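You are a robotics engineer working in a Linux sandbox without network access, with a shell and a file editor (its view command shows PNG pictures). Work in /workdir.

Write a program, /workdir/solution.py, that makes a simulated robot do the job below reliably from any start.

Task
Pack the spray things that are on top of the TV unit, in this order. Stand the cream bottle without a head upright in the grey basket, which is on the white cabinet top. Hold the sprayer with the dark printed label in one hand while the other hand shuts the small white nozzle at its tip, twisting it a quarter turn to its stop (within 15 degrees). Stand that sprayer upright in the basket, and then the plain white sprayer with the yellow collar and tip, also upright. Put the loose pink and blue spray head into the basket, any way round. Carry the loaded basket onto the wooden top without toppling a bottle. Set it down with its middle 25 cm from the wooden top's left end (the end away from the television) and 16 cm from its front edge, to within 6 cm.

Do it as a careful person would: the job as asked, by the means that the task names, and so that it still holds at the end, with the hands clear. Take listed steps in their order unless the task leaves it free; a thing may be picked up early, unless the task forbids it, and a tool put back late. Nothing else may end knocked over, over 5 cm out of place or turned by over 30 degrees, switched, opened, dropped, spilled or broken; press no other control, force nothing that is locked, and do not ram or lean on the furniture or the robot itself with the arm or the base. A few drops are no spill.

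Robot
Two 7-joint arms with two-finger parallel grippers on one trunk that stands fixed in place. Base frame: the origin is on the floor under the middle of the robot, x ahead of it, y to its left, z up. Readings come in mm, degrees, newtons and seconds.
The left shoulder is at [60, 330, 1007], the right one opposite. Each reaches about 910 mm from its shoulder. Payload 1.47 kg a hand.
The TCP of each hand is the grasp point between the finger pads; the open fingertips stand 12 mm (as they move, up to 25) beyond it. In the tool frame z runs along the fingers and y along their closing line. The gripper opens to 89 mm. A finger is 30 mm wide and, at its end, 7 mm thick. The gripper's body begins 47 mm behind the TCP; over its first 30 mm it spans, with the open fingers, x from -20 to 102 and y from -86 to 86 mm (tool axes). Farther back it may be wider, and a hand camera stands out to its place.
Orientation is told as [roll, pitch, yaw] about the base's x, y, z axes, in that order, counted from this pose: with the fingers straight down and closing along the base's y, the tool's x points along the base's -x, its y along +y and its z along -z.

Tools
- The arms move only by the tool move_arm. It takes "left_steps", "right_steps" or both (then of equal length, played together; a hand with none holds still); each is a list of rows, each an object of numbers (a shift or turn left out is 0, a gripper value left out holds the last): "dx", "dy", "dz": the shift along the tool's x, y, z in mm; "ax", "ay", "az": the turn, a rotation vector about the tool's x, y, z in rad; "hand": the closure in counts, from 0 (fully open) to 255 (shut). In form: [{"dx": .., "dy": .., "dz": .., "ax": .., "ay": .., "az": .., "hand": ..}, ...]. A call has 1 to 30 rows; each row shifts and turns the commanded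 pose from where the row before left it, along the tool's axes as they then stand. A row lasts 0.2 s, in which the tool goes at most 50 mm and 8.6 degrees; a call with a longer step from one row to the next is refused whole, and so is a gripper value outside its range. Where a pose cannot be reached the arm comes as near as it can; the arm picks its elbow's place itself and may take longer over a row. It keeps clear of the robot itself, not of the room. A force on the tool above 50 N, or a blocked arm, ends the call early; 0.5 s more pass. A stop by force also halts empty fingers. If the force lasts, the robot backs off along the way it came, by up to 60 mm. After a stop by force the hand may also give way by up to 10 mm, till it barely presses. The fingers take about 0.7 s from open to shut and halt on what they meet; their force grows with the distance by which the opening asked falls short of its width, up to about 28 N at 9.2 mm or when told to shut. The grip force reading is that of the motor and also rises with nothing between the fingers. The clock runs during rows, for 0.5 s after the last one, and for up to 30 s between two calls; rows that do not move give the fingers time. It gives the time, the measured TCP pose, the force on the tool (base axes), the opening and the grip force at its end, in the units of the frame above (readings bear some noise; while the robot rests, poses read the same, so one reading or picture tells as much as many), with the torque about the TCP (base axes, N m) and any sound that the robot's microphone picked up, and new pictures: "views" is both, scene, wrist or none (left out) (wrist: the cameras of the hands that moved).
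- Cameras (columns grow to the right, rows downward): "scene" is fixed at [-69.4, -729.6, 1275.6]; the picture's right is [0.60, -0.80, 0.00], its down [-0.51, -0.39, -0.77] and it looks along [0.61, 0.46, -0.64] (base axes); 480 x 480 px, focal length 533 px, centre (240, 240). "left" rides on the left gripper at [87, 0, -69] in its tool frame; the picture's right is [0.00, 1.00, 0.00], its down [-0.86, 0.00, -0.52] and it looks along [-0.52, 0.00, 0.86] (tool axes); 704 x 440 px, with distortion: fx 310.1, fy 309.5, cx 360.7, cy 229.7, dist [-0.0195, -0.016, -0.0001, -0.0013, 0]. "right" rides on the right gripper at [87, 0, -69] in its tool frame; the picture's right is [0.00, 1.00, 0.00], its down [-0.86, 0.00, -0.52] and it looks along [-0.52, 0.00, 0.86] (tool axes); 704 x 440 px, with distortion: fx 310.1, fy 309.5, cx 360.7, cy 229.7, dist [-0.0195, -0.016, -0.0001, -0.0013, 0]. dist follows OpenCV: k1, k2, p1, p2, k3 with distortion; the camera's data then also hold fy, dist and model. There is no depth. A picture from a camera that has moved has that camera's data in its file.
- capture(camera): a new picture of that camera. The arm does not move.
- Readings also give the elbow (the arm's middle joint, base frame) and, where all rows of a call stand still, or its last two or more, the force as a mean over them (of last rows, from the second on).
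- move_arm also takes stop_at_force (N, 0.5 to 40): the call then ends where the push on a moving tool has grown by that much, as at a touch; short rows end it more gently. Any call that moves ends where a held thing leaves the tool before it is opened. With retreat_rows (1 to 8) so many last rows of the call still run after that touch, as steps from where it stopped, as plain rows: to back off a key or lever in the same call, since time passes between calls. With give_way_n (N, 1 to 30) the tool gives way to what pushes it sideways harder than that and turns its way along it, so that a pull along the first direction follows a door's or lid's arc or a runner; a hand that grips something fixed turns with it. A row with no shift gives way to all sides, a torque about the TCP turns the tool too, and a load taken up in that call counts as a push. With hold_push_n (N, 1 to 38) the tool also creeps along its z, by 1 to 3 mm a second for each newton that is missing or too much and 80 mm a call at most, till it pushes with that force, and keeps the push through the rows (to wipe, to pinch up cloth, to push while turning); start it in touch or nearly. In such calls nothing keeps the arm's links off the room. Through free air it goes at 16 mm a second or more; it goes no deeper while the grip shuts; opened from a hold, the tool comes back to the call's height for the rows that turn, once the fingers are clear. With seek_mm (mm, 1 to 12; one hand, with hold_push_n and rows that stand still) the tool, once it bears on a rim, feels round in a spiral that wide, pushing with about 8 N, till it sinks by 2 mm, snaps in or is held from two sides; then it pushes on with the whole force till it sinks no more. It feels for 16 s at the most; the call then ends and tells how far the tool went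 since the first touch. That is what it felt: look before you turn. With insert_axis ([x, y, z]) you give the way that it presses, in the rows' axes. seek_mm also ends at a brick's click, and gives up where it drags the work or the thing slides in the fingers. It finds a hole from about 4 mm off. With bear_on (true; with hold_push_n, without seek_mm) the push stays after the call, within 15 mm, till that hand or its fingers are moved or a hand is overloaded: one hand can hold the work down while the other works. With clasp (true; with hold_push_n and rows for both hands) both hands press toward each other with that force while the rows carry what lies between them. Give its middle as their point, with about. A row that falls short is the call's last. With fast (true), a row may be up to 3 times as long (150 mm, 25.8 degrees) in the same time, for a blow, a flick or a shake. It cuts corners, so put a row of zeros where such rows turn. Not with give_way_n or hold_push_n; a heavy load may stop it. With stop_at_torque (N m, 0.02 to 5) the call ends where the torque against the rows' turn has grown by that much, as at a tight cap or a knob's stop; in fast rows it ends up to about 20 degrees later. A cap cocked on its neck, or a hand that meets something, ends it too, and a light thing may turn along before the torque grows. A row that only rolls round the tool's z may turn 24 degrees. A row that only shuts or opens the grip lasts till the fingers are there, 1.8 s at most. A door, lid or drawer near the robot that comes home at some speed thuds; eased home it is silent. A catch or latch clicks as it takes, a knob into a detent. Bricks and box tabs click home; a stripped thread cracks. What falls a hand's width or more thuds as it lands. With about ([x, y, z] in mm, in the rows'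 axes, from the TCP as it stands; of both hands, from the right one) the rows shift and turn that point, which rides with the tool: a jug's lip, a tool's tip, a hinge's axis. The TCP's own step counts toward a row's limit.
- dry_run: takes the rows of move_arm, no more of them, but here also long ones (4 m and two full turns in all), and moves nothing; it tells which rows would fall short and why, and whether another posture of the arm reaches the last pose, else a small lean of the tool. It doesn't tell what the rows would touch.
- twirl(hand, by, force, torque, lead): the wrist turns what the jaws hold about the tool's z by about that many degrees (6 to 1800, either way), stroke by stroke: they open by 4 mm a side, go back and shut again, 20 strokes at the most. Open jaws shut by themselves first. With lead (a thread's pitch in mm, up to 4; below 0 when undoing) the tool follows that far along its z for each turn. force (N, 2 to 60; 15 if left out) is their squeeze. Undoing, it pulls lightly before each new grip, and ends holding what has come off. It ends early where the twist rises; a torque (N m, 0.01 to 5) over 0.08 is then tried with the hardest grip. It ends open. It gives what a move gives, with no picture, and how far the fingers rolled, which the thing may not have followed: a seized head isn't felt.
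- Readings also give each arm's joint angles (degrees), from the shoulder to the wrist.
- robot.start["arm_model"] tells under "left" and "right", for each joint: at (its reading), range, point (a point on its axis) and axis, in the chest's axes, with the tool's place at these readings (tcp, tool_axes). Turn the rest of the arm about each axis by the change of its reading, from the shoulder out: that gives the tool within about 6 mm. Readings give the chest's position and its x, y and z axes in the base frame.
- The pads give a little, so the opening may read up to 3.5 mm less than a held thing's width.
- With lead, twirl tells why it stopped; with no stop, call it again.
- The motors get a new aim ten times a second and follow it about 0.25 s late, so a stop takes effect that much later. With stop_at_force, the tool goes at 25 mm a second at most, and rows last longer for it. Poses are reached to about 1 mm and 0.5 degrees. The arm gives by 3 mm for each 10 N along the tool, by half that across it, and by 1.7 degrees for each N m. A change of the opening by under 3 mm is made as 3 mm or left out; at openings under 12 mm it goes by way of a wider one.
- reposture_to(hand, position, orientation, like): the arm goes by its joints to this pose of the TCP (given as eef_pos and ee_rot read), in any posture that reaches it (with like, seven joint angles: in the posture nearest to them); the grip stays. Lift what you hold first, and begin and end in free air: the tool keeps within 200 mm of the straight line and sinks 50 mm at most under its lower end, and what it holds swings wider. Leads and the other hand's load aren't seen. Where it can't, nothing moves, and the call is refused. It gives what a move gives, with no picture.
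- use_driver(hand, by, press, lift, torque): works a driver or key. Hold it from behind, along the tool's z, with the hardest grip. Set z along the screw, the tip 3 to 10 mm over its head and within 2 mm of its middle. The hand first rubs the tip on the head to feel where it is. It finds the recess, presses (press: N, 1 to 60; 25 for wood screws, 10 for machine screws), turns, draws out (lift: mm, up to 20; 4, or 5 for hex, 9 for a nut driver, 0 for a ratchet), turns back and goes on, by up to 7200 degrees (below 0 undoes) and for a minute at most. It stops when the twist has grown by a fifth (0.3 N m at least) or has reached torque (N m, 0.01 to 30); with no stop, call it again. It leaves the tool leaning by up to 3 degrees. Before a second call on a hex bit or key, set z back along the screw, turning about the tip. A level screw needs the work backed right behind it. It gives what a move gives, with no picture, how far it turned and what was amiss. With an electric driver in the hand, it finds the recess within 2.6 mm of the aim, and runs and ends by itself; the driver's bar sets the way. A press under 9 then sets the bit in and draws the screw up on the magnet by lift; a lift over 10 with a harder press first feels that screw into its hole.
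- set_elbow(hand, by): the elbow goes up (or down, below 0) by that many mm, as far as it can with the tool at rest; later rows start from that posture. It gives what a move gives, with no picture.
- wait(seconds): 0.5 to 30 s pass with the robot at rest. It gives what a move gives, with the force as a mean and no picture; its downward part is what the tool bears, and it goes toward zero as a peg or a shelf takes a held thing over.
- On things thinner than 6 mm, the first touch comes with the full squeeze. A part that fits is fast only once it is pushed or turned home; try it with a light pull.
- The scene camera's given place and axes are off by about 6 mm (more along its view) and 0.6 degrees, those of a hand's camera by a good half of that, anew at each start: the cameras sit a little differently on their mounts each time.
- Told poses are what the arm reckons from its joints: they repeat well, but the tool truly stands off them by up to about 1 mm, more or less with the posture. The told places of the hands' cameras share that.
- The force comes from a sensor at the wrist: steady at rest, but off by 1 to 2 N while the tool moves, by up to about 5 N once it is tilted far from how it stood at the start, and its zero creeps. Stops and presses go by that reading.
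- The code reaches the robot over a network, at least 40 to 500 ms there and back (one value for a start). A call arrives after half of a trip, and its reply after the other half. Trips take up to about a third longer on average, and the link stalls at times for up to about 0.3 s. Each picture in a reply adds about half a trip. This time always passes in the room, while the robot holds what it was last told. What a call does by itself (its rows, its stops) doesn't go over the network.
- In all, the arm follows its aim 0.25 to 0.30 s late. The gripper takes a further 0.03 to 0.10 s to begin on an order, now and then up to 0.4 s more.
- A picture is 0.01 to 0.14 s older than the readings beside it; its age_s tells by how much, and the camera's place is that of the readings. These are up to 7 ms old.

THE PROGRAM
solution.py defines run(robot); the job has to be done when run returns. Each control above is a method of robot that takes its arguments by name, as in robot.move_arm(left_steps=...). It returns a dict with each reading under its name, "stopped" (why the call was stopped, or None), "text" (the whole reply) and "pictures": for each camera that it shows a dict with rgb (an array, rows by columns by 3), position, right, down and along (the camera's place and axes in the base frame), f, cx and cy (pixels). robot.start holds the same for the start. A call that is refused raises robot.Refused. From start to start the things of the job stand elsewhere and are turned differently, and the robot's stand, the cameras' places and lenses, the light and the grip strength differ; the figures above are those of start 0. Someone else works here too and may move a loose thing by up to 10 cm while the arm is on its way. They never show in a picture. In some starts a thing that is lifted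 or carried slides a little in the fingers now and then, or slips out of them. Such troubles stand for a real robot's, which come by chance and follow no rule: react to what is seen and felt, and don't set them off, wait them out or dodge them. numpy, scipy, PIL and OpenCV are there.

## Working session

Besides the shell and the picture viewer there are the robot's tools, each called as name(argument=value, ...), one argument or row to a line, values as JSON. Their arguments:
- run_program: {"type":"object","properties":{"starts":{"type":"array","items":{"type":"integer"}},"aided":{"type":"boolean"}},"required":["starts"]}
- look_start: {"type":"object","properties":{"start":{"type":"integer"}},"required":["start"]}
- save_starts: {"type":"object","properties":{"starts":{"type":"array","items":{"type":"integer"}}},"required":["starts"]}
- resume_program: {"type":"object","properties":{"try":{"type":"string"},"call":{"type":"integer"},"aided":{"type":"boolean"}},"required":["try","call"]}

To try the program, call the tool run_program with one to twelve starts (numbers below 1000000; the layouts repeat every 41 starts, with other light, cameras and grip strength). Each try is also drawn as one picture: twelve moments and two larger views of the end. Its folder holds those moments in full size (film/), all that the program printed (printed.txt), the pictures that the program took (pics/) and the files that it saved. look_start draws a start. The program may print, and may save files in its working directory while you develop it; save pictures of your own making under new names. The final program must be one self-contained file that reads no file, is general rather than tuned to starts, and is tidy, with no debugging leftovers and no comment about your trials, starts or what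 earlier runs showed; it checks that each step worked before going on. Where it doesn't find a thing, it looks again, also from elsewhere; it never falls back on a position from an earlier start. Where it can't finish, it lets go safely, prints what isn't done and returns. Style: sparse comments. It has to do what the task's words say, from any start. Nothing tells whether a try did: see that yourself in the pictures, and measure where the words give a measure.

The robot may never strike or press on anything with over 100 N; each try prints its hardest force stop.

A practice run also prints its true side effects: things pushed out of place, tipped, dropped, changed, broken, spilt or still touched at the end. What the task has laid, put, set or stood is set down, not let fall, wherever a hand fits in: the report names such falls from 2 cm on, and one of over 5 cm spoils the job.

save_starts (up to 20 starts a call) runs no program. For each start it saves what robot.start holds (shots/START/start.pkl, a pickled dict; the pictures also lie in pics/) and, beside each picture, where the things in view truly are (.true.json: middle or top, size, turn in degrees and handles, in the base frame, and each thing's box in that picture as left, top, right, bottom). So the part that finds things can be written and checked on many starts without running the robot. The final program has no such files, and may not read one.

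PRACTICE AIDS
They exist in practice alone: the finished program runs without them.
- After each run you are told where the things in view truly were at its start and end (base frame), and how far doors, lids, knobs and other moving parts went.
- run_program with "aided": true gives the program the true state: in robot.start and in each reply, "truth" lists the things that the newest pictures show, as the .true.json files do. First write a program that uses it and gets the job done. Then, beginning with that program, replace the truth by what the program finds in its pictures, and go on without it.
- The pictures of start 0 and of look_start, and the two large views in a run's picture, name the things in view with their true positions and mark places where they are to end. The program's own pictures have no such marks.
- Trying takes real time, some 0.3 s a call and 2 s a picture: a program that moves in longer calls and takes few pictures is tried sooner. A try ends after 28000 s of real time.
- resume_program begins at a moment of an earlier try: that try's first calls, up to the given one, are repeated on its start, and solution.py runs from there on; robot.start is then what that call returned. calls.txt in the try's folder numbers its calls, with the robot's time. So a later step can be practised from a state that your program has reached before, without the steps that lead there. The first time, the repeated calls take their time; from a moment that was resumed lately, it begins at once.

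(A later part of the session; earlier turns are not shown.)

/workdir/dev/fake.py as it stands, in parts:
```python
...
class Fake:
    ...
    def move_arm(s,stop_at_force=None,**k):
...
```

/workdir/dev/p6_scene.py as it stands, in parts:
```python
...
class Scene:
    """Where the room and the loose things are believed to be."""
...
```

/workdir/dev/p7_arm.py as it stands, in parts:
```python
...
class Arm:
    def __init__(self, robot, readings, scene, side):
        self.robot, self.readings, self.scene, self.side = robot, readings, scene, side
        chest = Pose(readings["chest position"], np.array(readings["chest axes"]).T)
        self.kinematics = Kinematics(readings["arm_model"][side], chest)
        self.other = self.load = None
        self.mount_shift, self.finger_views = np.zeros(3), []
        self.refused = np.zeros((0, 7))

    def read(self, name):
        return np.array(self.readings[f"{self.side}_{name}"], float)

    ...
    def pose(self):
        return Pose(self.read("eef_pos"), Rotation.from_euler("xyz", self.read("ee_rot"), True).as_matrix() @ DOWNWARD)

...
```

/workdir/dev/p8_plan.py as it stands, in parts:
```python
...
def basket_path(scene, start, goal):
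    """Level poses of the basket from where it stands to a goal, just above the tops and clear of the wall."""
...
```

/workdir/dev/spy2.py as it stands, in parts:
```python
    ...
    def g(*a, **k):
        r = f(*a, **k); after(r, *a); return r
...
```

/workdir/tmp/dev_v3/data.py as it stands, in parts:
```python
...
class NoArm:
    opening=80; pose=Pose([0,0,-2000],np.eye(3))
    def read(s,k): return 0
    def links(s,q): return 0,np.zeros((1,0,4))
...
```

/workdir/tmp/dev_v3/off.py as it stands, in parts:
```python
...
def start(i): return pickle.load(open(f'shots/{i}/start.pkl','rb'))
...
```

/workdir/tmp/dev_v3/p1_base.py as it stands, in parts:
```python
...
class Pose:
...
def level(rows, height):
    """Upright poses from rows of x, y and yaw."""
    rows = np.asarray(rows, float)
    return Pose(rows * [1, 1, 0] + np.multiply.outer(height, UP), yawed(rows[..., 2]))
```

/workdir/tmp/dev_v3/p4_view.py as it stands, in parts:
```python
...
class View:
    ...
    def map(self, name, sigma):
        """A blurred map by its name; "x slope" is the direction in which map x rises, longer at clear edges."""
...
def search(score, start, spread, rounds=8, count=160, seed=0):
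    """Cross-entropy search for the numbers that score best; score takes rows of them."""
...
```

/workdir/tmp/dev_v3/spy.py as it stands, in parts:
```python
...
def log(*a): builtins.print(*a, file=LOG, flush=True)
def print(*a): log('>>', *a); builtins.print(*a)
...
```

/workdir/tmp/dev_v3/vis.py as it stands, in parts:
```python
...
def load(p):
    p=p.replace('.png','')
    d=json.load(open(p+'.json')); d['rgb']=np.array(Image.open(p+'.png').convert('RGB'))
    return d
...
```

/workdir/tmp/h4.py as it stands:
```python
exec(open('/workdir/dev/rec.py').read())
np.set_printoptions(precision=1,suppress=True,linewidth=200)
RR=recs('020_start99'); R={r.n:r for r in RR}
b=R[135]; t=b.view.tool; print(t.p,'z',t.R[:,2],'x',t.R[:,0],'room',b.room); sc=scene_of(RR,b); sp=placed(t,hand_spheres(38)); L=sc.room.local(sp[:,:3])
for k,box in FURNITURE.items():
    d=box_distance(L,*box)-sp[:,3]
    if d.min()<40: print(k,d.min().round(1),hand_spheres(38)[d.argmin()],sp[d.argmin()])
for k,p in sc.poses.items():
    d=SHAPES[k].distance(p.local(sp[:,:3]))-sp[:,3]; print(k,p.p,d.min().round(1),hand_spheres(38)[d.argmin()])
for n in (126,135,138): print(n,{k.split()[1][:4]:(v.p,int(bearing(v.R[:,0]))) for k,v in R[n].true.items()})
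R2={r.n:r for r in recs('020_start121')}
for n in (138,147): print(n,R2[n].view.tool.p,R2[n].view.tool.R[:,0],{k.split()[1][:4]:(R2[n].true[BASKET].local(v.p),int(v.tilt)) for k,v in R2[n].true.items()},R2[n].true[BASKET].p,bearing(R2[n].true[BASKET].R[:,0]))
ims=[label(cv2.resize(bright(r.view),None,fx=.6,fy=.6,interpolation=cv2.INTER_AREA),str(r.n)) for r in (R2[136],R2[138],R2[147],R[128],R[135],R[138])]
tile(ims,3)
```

```bash
cd /workdir; sed -i 's/    opening=80; pose=/    bare_spheres=np.zeros((0,4)); opening=80; pose=/' dev/data.py; python3 tmp/h4.py
```

```text
[594.  171.9 643.4] z [-0.3 -0.7 -0.6] x [ 0.1  0.6 -0.8] room [400.1 -61.2   0. ]
wall -8.4 [   0.    0. -235.   50.] [670.3 347.6 779.6  50. ]
the cream bottle [545.   30.  422.5] 120.2 [ -9.  -25.5  16.6   6.5]
the labelled sprayer [465.  114.1 422.5] 64.9 [ -9.  -25.5  16.6   6.5]
the plain sprayer [382.1  35.  422.5] 179.2 [ -9.  -25.5  16.6   6.5]
the basket [462.   75.  419.5] 108.9 [ 9.  25.5 16.6  6.5]
the pink and blue spray head [581. 103. 516.] 69.4 [-9.  25.5 16.6  6.5]
126 {'crea': (array([545. ,  30. , 422.5]), 0), 'labe': (array([465. , 114.1, 422.5]), 60), 'plai': (array([382.1,  35. , 422.5]), 164), 'bask': (array([462. ,  75. , 419.5]), -2), 'pink': (array([579., 107., 751.]), 128)}
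135 {'crea': (array([545. ,  30. , 422.5]), 0), 'labe': (array([465. , 114.1, 422.5]), 60), 'plai': (array([382.1,  35. , 422.5]), 164), 'bask': (array([462. ,  75. , 419.5]), -2), 'pink': (array([581., 103., 516.]), 120)}
138 {'crea': (array([545. ,  30. , 422.5]), 0), 'labe': (array([465. , 114.1, 422.5]), 60), 'plai': (array([382.1,  35. , 422.5]), 164), 'bask': (array([462. ,  75. , 419.5]), -2), 'pink': (array([581., 103., 516.]), 120)}
138 [567.3   4.  556.6] [ 1.  -0.2 -0. ] {'crea': (array([  1.5, -44.5,   3. ]), 0), 'labe': (array([-85.6,  42.1,   3. ]), 0), 'plai': (array([82.4, 42.1,  3. ]), 0), 'bask': (array([0., 0., 0.]), 0), 'pink': (array([ 96.7, -62.7,  96.5]), 174)} [601.  128.  419.5] 169.0
147 [ 529.3 -253.8  696.9] [ 0. -1. -0.] {'crea': (array([  3., -60.,   3.]), 0), 'labe': (array([-115.6,   23.8,   38.3]), 67), 'plai': (array([67. , 24.5, 38.3]), 67), 'bask': (array([0., 0., 0.]), 0), 'pink': (array([101.4, -81.2,  96.5]), 174)} [ 666.  -264.   441.5] 89.00000000000001
```

View /workdir/tmp/m.png

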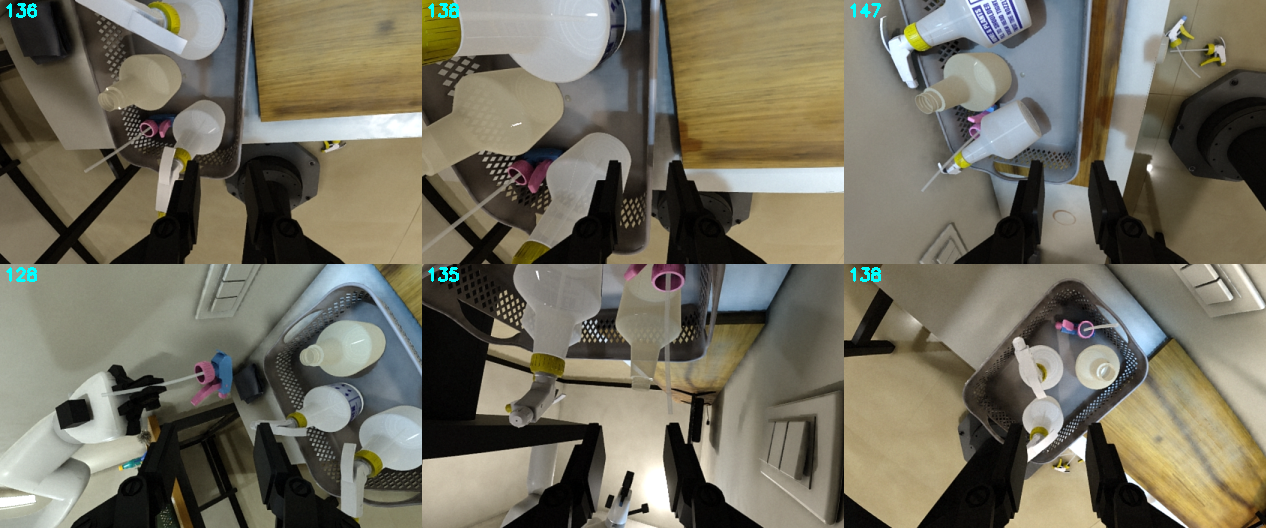

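```bash
cd /workdir; cat > tmp/k5.py <<'EOF'
import glob,re,os
for f in sorted(glob.glob('runs/0[12]*/log.txt')):
    L=open(f).read().split('\n')
    for i,l in enumerate(L):
        if 'deliver/move_basket/glide' in l or ('move_basket/glide/glide' in l):
            if 'grip' not in L[i-1]: continue
            def p(l):
                m=re.findall(r'\[([^\]]*)\]',l); return [list(map(float,x.split())) for x in m[:2]],float(re.search(r' o ([\d.]+)',l).group(1))
            try:
                j=[k for k in range(i,i+5) if 'lower' in L[k]][0]
                (g,_),o0=p(L[i-1]); (a,Fa),o1=p(L[i]); (b,Fb),o2=p(L[j-1]); (c,Fc),o3=p(L[j])
                plan=[x for x in L[:i] if x.startswith('PLAN')][-1]
                print(f[5:-8],re.sub(r'\s+',' ',plan[16:52]),'z',g[2],'o',o0,o1,o2,o3,'F',Fa[2],Fb[2],Fc[2],'down %.0f'%(b[2]-c[2]),'lift %.0f'%(a[2]-g[2]))
            except Exception as e: pass
EOF
python3 tmp/k5.py
```

```text
012_start24 right w 3.2 cost 0.5 heading -5 tilt z 483.7 o 3.3 3.3 3.3 3.3 F -3.4 -3.0 -2.2 down 17 lift 46
012_start29 right w 3.2 cost 1.4 heading 88 tilt z 483.8 o 3.1 3.1 3.1 3.1 F -3.7 -3.5 -2.8 down 24 lift 46
012_start34 right w 3.2 cost 0.3 heading 1 tilt  z 484.2 o 3.3 3.3 3.3 3.3 F -3.1 -3.0 -2.5 down 22 lift 46
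012_start73 right w 3.2 cost 0.2 heading 6 tilt  z 484.0 o 3.1 3.1 3.1 3.1 F -3.5 -3.2 -1.5 down 25 lift 46
013_start2 right w 3.2 cost 0.8 heading 65 tilt z 484.4 o 3.0 3.0 3.0 3.0 F -3.6 -3.2 1.9 down 17 lift 47
013_start5 right w 3.2 cost 0.3 heading 0 tilt  z 484.4 o 3.2 3.2 3.2 3.2 F -3.8 -3.7 -1.2 down 24 lift 47
013_start6 right w 3.2 cost 2.4 heading 95 tilt z 484.5 o 3.3 3.3 3.3 3.3 F -3.4 -3.6 -1.9 down 23 lift 46
013_start8 right w 3.2 cost 1.7 heading 97 tilt z 484.9 o 3.1 3.1 3.1 3.1 F -3.4 -3.1 1.0 down 24 lift 46
013_start9 right w 3.2 cost 1.1 heading 79 tilt z 484.0 o 3.1 3.1 3.1 3.1 F -3.5 -3.4 -2.7 down 24 lift 47
015_start10 right w 3.2 cost 0.2 heading -1 tilt z 484.7 o 3.2 3.2 3.2 3.2 F -3.2 -3.3 -2.8 down 25 lift 46
015_start11 right w 3.2 cost 1.2 heading 83 tilt z 484.0 o 3.3 3.3 3.3 3.3 F -3.5 -3.7 0.4 down 24 lift 46
015_start12 right w 3.2 cost 1.2 heading 85 tilt z 483.8 o 3.3 3.3 3.3 3.3 F -3.6 -3.2 -2.0 down 24 lift 46
015_start3 right w 3.2 cost 1.9 heading 97 tilt z 484.7 o 3.1 3.1 3.1 3.1 F -3.0 -3.2 -2.0 down 24 lift 46
015_start7 right w 3.2 cost 0.5 heading -5 tilt z 484.4 o 3.1 3.1 3.1 3.1 F -3.6 -3.6 -3.0 down 23 lift 46
016_start13 right w 3.2 cost 1.3 heading 25 tilt z 484.9 o 3.2 3.2 3.6 3.2 F -3.2 -3.2 -2.4 down 12 lift 46
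016_start14 right w 3.2 cost 1.5 heading 101 til z 484.3 o 3.2 3.2 3.2 3.2 F -3.5 -3.8 -2.7 down 24 lift 46
016_start16 right w 3.2 cost 0.2 heading 0 tilt  z 483.5 o 3.2 3.2 3.2 3.2 F -3.2 -3.1 -2.3 down 25 lift 47
016_start19 right w 3.2 cost 1.7 heading 96 tilt z 483.7 o 3.2 3.2 3.2 3.2 F -3.2 -3.2 -2.7 down 23 lift 47
016_start20 right w 3.2 cost 0.2 heading 0 tilt  z 484.3 o 3.2 3.2 3.2 3.2 F -3.1 -3.3 -2.6 down 24 lift 46
017_start58 left w 3.2 cost 0.8 heading -92 tilt z 485.1 o 3.2 3.2 3.2 3.2 F -1.3 -1.8 2.0 down 23 lift 24
017_start64 left w 3.2 cost 3.6 heading -133 til z 485.6 o 3.1 3.7 3.7 3.1 F -3.3 -3.2 -2.0 down 26 lift 46
019_start68 left w 3.2 cost 0.4 heading -11 tilt z 485.0 o 3.2 3.2 3.2 3.2 F -4.1 -4.0 -3.6 down 24 lift 24
019_start68 right w 3.2 cost 1.6 heading 21 tilt z 485.5 o 3.2 3.2 3.2 3.2 F -3.3 -3.6 -2.1 down 25 lift 46
019_start71 left w 3.2 cost 1.0 heading 0 tilt 1 z 484.2 o 3.2 3.2 3.2 3.2 F -3.3 -3.4 -3.0 down 24 lift 25
019_start71 left w 3.2 cost 6.3 heading 129 tilt z 485.1 o 3.2 3.2 3.2 3.2 F -3.9 -4.0 -2.9 down 24 lift 45
019_start72 right w 3.2 cost 2.0 heading 107 til z 484.4 o 3.1 3.1 3.1 3.1 F -3.7 -4.0 -3.0 down 22 lift 47
019_start76 right w 3.2 cost 0.5 heading 0 tilt  z 483.7 o 3.1 3.1 3.1 3.1 F -4.1 -4.1 -3.6 down 22 lift 47
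019_start77 right w 3.2 cost 0.5 heading 0 tilt  z 484.5 o 3.2 3.2 3.2 3.2 F -3.1 -3.3 -2.3 down 24 lift 47
019_start78 right w 3.2 cost 2.8 heading 51 tilt z 484.7 o 3.1 3.1 3.6 3.1 F -3.3 -3.6 -0.5 down 24 lift 47
020_start103 right w 3.2 cost 1.3 heading 90 tilt z 484.5 o 3.1 3.1 3.1 3.1 F -3.0 -3.5 -2.6 down 23 lift 46
020_start104 right w 3.2 cost 1.0 heading 76 tilt z 484.8 o 3.2 3.2 3.2 3.2 F -3.0 -2.7 -1.9 down 16 lift 46
020_start107 right w 3.2 cost 2.2 heading 111 til z 485.4 o 3.2 3.2 3.2 3.2 F -3.3 -3.4 -2.4 down 23 lift 46
020_start108 right w 3.2 cost 2.4 heading 42 tilt z 486.0 o 3.1 3.1 3.1 3.1 F -4.0 -3.6 -3.5 down 23 lift 44
020_start110 right w 3.2 cost 0.7 heading 60 tilt z 483.8 o 3.2 3.2 3.2 3.2 F -3.2 -3.2 -2.4 down 23 lift 47
020_start120 right w 3.2 cost 0.2 heading 0 tilt  z 484.1 o 3.2 3.2 3.2 3.2 F -3.5 -3.2 -2.3 down 22 lift 47
020_start121 right w 3.2 cost 1.4 heading 79 tilt z 484.5 o 3.0 3.0 3.4 3.0 F -3.5 -3.3 -2.8 down 6 lift 47
020_start99 right w 3.2 cost 1.8 heading 87 tilt z 484.9 o 3.2 3.2 3.2 3.2 F -3.1 -3.1 -2.6 down 23 lift 46
```

```bash
cd /workdir; cat > solution.py <<'EOF'
def show(tag, r):
    print(tag, r['right_eef_pos'], r['right_ee_rot'], r['right_contact_force'], r['right_moment'], r['right_opening'], r['right_grasp_force'], r['stopped'] if 'stopped' in r else '', r.get('sound'))
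    for t in r.get('truth', []):
        if t['name'] in ('basket', 'garden sprayer', 'triggerless sprayer', 'spray bottle'): print('   ', t['name'], t['centre'], t['yaw'], t['tilt'])
def run(robot):
    show('start', robot.start)
    show('now', robot.move_arm(right_steps=[{}], views='both'))
EOF
```

```text
(no output)
```

resume_program(
  try="020_start121",
  call=143,
  aided=true,
)

```text
start 121: the program ran to its end; ended at 314 s after 1 calls; force stops 0; side effects: basket grey is still touched; picture: runs/021_start121/film.png
truly, at the start (base frame, mm): spray bottle middle [646.0, -103.0, 519.0], turned 3.0 degrees; grey basket top [602.0, 126.0, 423.0], turned 169.0 degrees; garden sprayer middle [600.0, -363.0, 519.0], turned -90.0 degrees; triggerless white spray head nozzle middle [600.0, -315.0, 645.0], turned to 90.0 degrees (shut 0.0, open 90.0); triggerless sprayer middle [600.0, -533.0, 519.0], turned -90.0 degrees; pink and blue spray head middle [734.0, -33.0, 535.0], turned 78.0 degrees; basket middle [602.0, 126.0, 473.0], turned 169.0 degrees; wooden tv unit top top [660.0, -290.0, 442.0], turned -90.0 degrees; triggerless white spray head middle [600.0, -359.0, 550.0], turned -90.0 degrees; triggerless yellow-tipped spray head nozzle middle [600.0, -485.0, 645.0], turned to 90.0 degrees (shut 0.0, open 90.0); triggerless yellow-tipped spray head middle [600.0, -529.0, 550.0], turned -90.0 degrees; tv light switch middle [803.0, 70.0, 625.0], turned to 6.0 degrees (shut -6.0, open 6.0); wall lights switch middle [803.0, 101.0, 625.0], turned to 6.0 degrees (shut -6.0, open 6.0); ceiling light switch middle [803.0, 132.0, 625.0], turned to 6.0 degrees (shut -6.0, open 6.0)
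truly, at the end (base frame, mm): spray bottle middle [725.0, -261.0, 530.0], turned -57.0 degrees; grey basket top [665.0, -267.0, 453.0], turned 89.0 degrees; garden sprayer middle [705.0, -355.0, 523.0], turned -79.0 degrees; triggerless white spray head nozzle middle [806.0, -269.0, 550.0], turned to 0.1 degrees (shut 0.0, open 90.0); triggerless sprayer middle [704.0, -160.0, 513.0], turned -98.0 degrees; pink and blue spray head middle [749.0, -162.0, 540.0], turned 70.0 degrees; basket middle [665.0, -264.0, 504.0], turned 89.0 degrees; wooden tv unit top top [660.0, -290.0, 442.0], turned -90.0 degrees; pink and blue spray head nozzle middle [730.0, -215.0, 466.0], turned to 90.0 degrees (shut 0.0, open 90.0); pink and blue spray head trigger middle [738.0, -192.0, 492.0], turned to -0.0 degrees (shut 0.0, open 20.0); triggerless white spray head middle [731.0, -341.0, 533.0], turned -79.0 degrees; triggerless yellow-tipped spray head middle [728.0, -144.0, 520.0], turned -98.0 degrees; triggerless yellow-tipped spray head nozzle middle [808.0, -75.0, 516.0], turned to 90.0 degrees (shut 0.0, open 90.0); tv light switch middle [803.0, 70.0, 625.0], turned to 6.0 degrees (shut -6.0, open 6.0); wall lights switch middle [803.0, 101.0, 625.0], turned to 6.0 degrees (shut -6.0, open 6.0)
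truly, parts that move: triggerless white spray head nozzle turns from 0 (shut) to 90 (open) degrees: 90 at the start, -0 to 90 on the way, 0.1 at the end; triggerless yellow-tipped spray head nozzle turns from 0 (shut) to 90 (open) degrees: 90 at the start, 90 to 90 on the way, 90 at the end; tv light switch turns from -6 (shut) to 6 (open) degrees: 6 at the start, 6 to 6 on the way, 6 at the end; wall lights switch turns from -6 (shut) to 6 (open) degrees: 6 at the start, 6 to 6 on the way, 6 at the end; ceiling light switch turns from -6 (shut) to 6 (open) degrees: 6 at the start, 6 to 6 on the way, 6 at the end; pink and blue spray head trigger turns from 0 (shut) to 20 (open) degrees: -0 at the start, -0 to -0 on the way, -0 at the end; pink and blue spray head nozzle turns from 0 (shut) to 90 (open) degrees: 90 at the start, 90 to 90 on the way, 90 at the end; right white drawer slides from 0 (shut) to 260 (open) mm: 0 at the start, 0 to 0 on the way, 0 at the end
start [547.1, -251.6, 529.5] [-13.8, -0.2, 90.1] [-0.4, 0.1, -3.3] [-0.04, 0.42, 0.01] 3.4 22.2 None None
    spray bottle [725.0, -261.0, 530.0] -57.0 3
    garden sprayer [706.0, -355.0, 523.0] -79.0 69
    triggerless sprayer [704.0, -160.0, 513.0] -97.0 69
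    basket [666.0, -264.0, 504.0] 89.0 3
now [546.9, -251.5, 529.4] [-13.8, -0.2, 90.1] [-0.3, 0.2, -3.4] [-0.04, 0.44, 0.0] 3.4 23.0 None None
    spray bottle [725.0, -261.0, 530.0] -57.0 3
    garden sprayer [705.0, -355.0, 523.0] -79.0 69
    triggerless sprayer [704.0, -160.0, 513.0] -98.0 69
    basket [665.0, -264.0, 504.0] 89.0 3
```

```bash
cd /workdir; python3 - <<'EOF'
import pickle
O=pickle.load(open('runs/020_start121/obs.pkl','rb')); o=[x for x in O if x['n']==138][0]; print(o['room'])
EOF
cat > tmp/x_carry.py <<'EOF'

np.set_printoptions(precision=1, suppress=True, linewidth=190)
def show(tag, r):
    T = {t['name']: t for t in r.get('truth', []) if t['centre'][2] < 700 if 'centre' in t} if 0 else {t['name']: t for t in r.get('truth', []) if 'centre' in t and t['centre'][2] < 700}
    b = T.get('basket', {})
    print(tag, 't%.1f' % r['time'], np.array(r['right_eef_pos']), 'F', r['right_contact_force'], 'M', r['right_moment'], 'o', r['right_opening'], r['right_grasp_force'], r.get('sound') or '', b.get('centre'), b.get('yaw'),
          [T.get(k, {}).get('tilt') for k in ('basket', 'garden sprayer', 'triggerless sprayer', 'spray bottle')])
def setup(robot):
    scene, readings = Scene(), dict(robot.start)
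    readings.update(pickle_model)
    left, right = [Arm(robot, readings, scene, side) for side in ("left", "right")]
    left.other, right.other = right, left
    scene.room = Pose([501.4, -9.3, 0], np.eye(3))
    return scene, right
def run(robot):
    scene, arm = setup(robot)
    held = level([601, 128, 169], 466); hold = arm.pose.inverse @ held
    path = basket_path(scene, level([601, 128, 169], 420), level([661.4, -259.3, 89], 442))
    rows = arm.rows(list(path[1:] @ hold.inverse), 18); print(len(rows))
    show('start', robot.move_arm(right_steps=[{}], views='wrist'))
    for k in range(0, len(rows), PIECE):
        show(k, robot.move_arm(right_steps=rows[k:k + PIECE], views='wrist'))
PIECE = 3
EOF
python3 - <<'EOF'
import pickle
s=pickle.load(open('/workdir/shots/39/start.pkl','rb'))
src=''.join(open(f'/workdir/dev/{f}').read() for f in 'p1_base.py p2_kin.py p3_shapes.py p4_view.py p5_find.py p6_scene.py p7_arm.py p8_plan.py'.split())
open('/workdir/tmp/x_head.py','w').write(src+'\npickle_model='+repr({'arm_model':s['arm_model']})+'\n')
EOF
cat tmp/x_head.py tmp/x_carry.py > solution.py; python3 dev/lint.py solution.py
```

```text
[500.90490684  -9.53964252   0.        ]
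```

resume_program(
  try="020_start121",
  call=142,
  aided=true,
)

```text
start 121: the program ran to its end; ended at 319 s after 9 calls; force stops 0; side effects: basket grey is still touched; picture: runs/022_start121/film.png
truly, at the start (base frame, mm): spray bottle middle [646.0, -103.0, 519.0], turned 3.0 degrees; grey basket top [602.0, 126.0, 423.0], turned 169.0 degrees; garden sprayer middle [600.0, -363.0, 519.0], turned -90.0 degrees; triggerless white spray head nozzle middle [600.0, -315.0, 645.0], turned to 90.0 degrees (shut 0.0, open 90.0); triggerless sprayer middle [600.0, -533.0, 519.0], turned -90.0 degrees; pink and blue spray head middle [734.0, -33.0, 535.0], turned 78.0 degrees; basket middle [602.0, 126.0, 473.0], turned 169.0 degrees; wooden tv unit top top [660.0, -290.0, 442.0], turned -90.0 degrees; triggerless white spray head middle [600.0, -359.0, 550.0], turned -90.0 degrees; triggerless yellow-tipped spray head nozzle middle [600.0, -485.0, 645.0], turned to 90.0 degrees (shut 0.0, open 90.0); triggerless yellow-tipped spray head middle [600.0, -529.0, 550.0], turned -90.0 degrees; tv light switch middle [803.0, 70.0, 625.0], turned to 6.0 degrees (shut -6.0, open 6.0); wall lights switch middle [803.0, 101.0, 625.0], turned to 6.0 degrees (shut -6.0, open 6.0); ceiling light switch middle [803.0, 132.0, 625.0], turned to 6.0 degrees (shut -6.0, open 6.0)
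truly, at the end (base frame, mm): spray bottle middle [731.0, -257.0, 535.0], turned -60.0 degrees; grey basket top [670.0, -261.0, 458.0], turned 89.0 degrees; garden sprayer middle [711.0, -348.0, 525.0], turned -76.0 degrees; triggerless white spray head nozzle middle [805.0, -257.0, 555.0], turned to 0.1 degrees (shut 0.0, open 90.0); triggerless sprayer middle [711.0, -160.0, 521.0], turned -87.0 degrees; pink and blue spray head middle [759.0, -160.0, 549.0], turned 88.0 degrees; basket middle [671.0, -260.0, 509.0], turned 89.0 degrees; wooden tv unit top top [660.0, -290.0, 442.0], turned -90.0 degrees; pink and blue spray head nozzle middle [757.0, -213.0, 472.0], turned to 90.0 degrees (shut 0.0, open 90.0); pink and blue spray head trigger middle [758.0, -190.0, 500.0], turned to -0.0 degrees (shut 0.0, open 20.0); triggerless white spray head middle [735.0, -333.0, 535.0], turned -76.0 degrees; triggerless yellow-tipped spray head middle [734.0, -142.0, 530.0], turned -87.0 degrees; triggerless yellow-tipped spray head nozzle middle [806.0, -66.0, 531.0], turned to 90.0 degrees (shut 0.0, open 90.0); tv light switch middle [803.0, 70.0, 625.0], turned to 6.0 degrees (shut -6.0, open 6.0); wall lights switch middle [803.0, 101.0, 625.0], turned to 6.0 degrees (shut -6.0, open 6.0)
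truly, parts that move: triggerless white spray head nozzle turns from 0 (shut) to 90 (open) degrees: 90 at the start, -0 to 90 on the way, 0.1 at the end; triggerless yellow-tipped spray head nozzle turns from 0 (shut) to 90 (open) degrees: 90 at the start, 90 to 90 on the way, 90 at the end; tv light switch turns from -6 (shut) to 6 (open) degrees: 6 at the start, 6 to 6 on the way, 6 at the end; wall lights switch turns from -6 (shut) to 6 (open) degrees: 6 at the start, 6 to 6 on the way, 6 at the end; ceiling light switch turns from -6 (shut) to 6 (open) degrees: 6 at the start, 6 to 6 on the way, 6 at the end; pink and blue spray head trigger turns from 0 (shut) to 20 (open) degrees: -0 at the start, -0 to -0 on the way, -0 at the end; pink and blue spray head nozzle turns from 0 (shut) to 90 (open) degrees: 90 at the start, 90 to 90 on the way, 90 at the end; right white drawer slides from 0 (shut) to 260 (open) mm: 0 at the start, 0 to 0 on the way, 0 at the end
24
start t307.1 [570.2  22.7 531.2] F [-0.4, 0.2, -3.5] M [-0.4, 0.0, 0.0] o 3.0 23.0  [601.0, 133.0, 519.0] 169.0 [1, 1, 1, 1]
0 t308.5 [572.3  -5.7 531. ] F [-0.4, 0.6, -3.5] M [-0.46, 0.0, 0.0] o 3.0 22.2  [603.0, 105.0, 519.0] 169.0 [1, 1, 1, 1]
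3 t309.8 [545.1 -52.4 529.7] F [-1.3, 0.5, -3.2] M [-0.21, -0.08, -0.02] o 3.4 22.4  [598.0, 51.0, 511.0] 158.0 [1, 37, 55, 1]
6 t311.2 [520.7 -90.9 531.1] F [-0.2, 0.2, -3.6] M [-0.43, 0.24, 0.0] o 3.0 22.7  [598.0, -3.0, 508.0] 143.0 [2, 69, 69, 2]
9 t313.3 [ 509.7 -123.9  530.7] F [-0.2, 0.1, -3.3] M [-0.37, 0.32, 0.0] o 3.4 22.3  [607.0, -57.0, 508.0] 130.0 [1, 68, 68, 1]
12 t314.6 [ 510.8 -154.   530. ] F [-0.5, 0.1, -3.7] M [-0.24, 0.35, -0.01] o 3.4 22.5  [621.0, -113.0, 508.0] 115.0 [1, 68, 68, 1]
15 t316.1 [ 527.2 -180.4  530.2] F [-0.5, -0.2, -3.6] M [-0.09, 0.42, 0.01] o 3.4 22.4  [645.0, -169.0, 508.0] 101.0 [1, 68, 68, 1]
18 t317.4 [ 546.1 -210.5  530.8] F [-0.4, 0.0, -3.4] M [-0.02, 0.43, 0.0] o 3.4 22.9  [664.0, -224.0, 509.0] 89.0 [1, 67, 68, 1]
21 t318.9 [ 552.9 -247.5  530.7] F [-0.5, -0.2, -3.0] M [-0.01, 0.41, 0.01] o 3.4 22.7  [671.0, -261.0, 509.0] 89.0 [1, 67, 68, 1]
```

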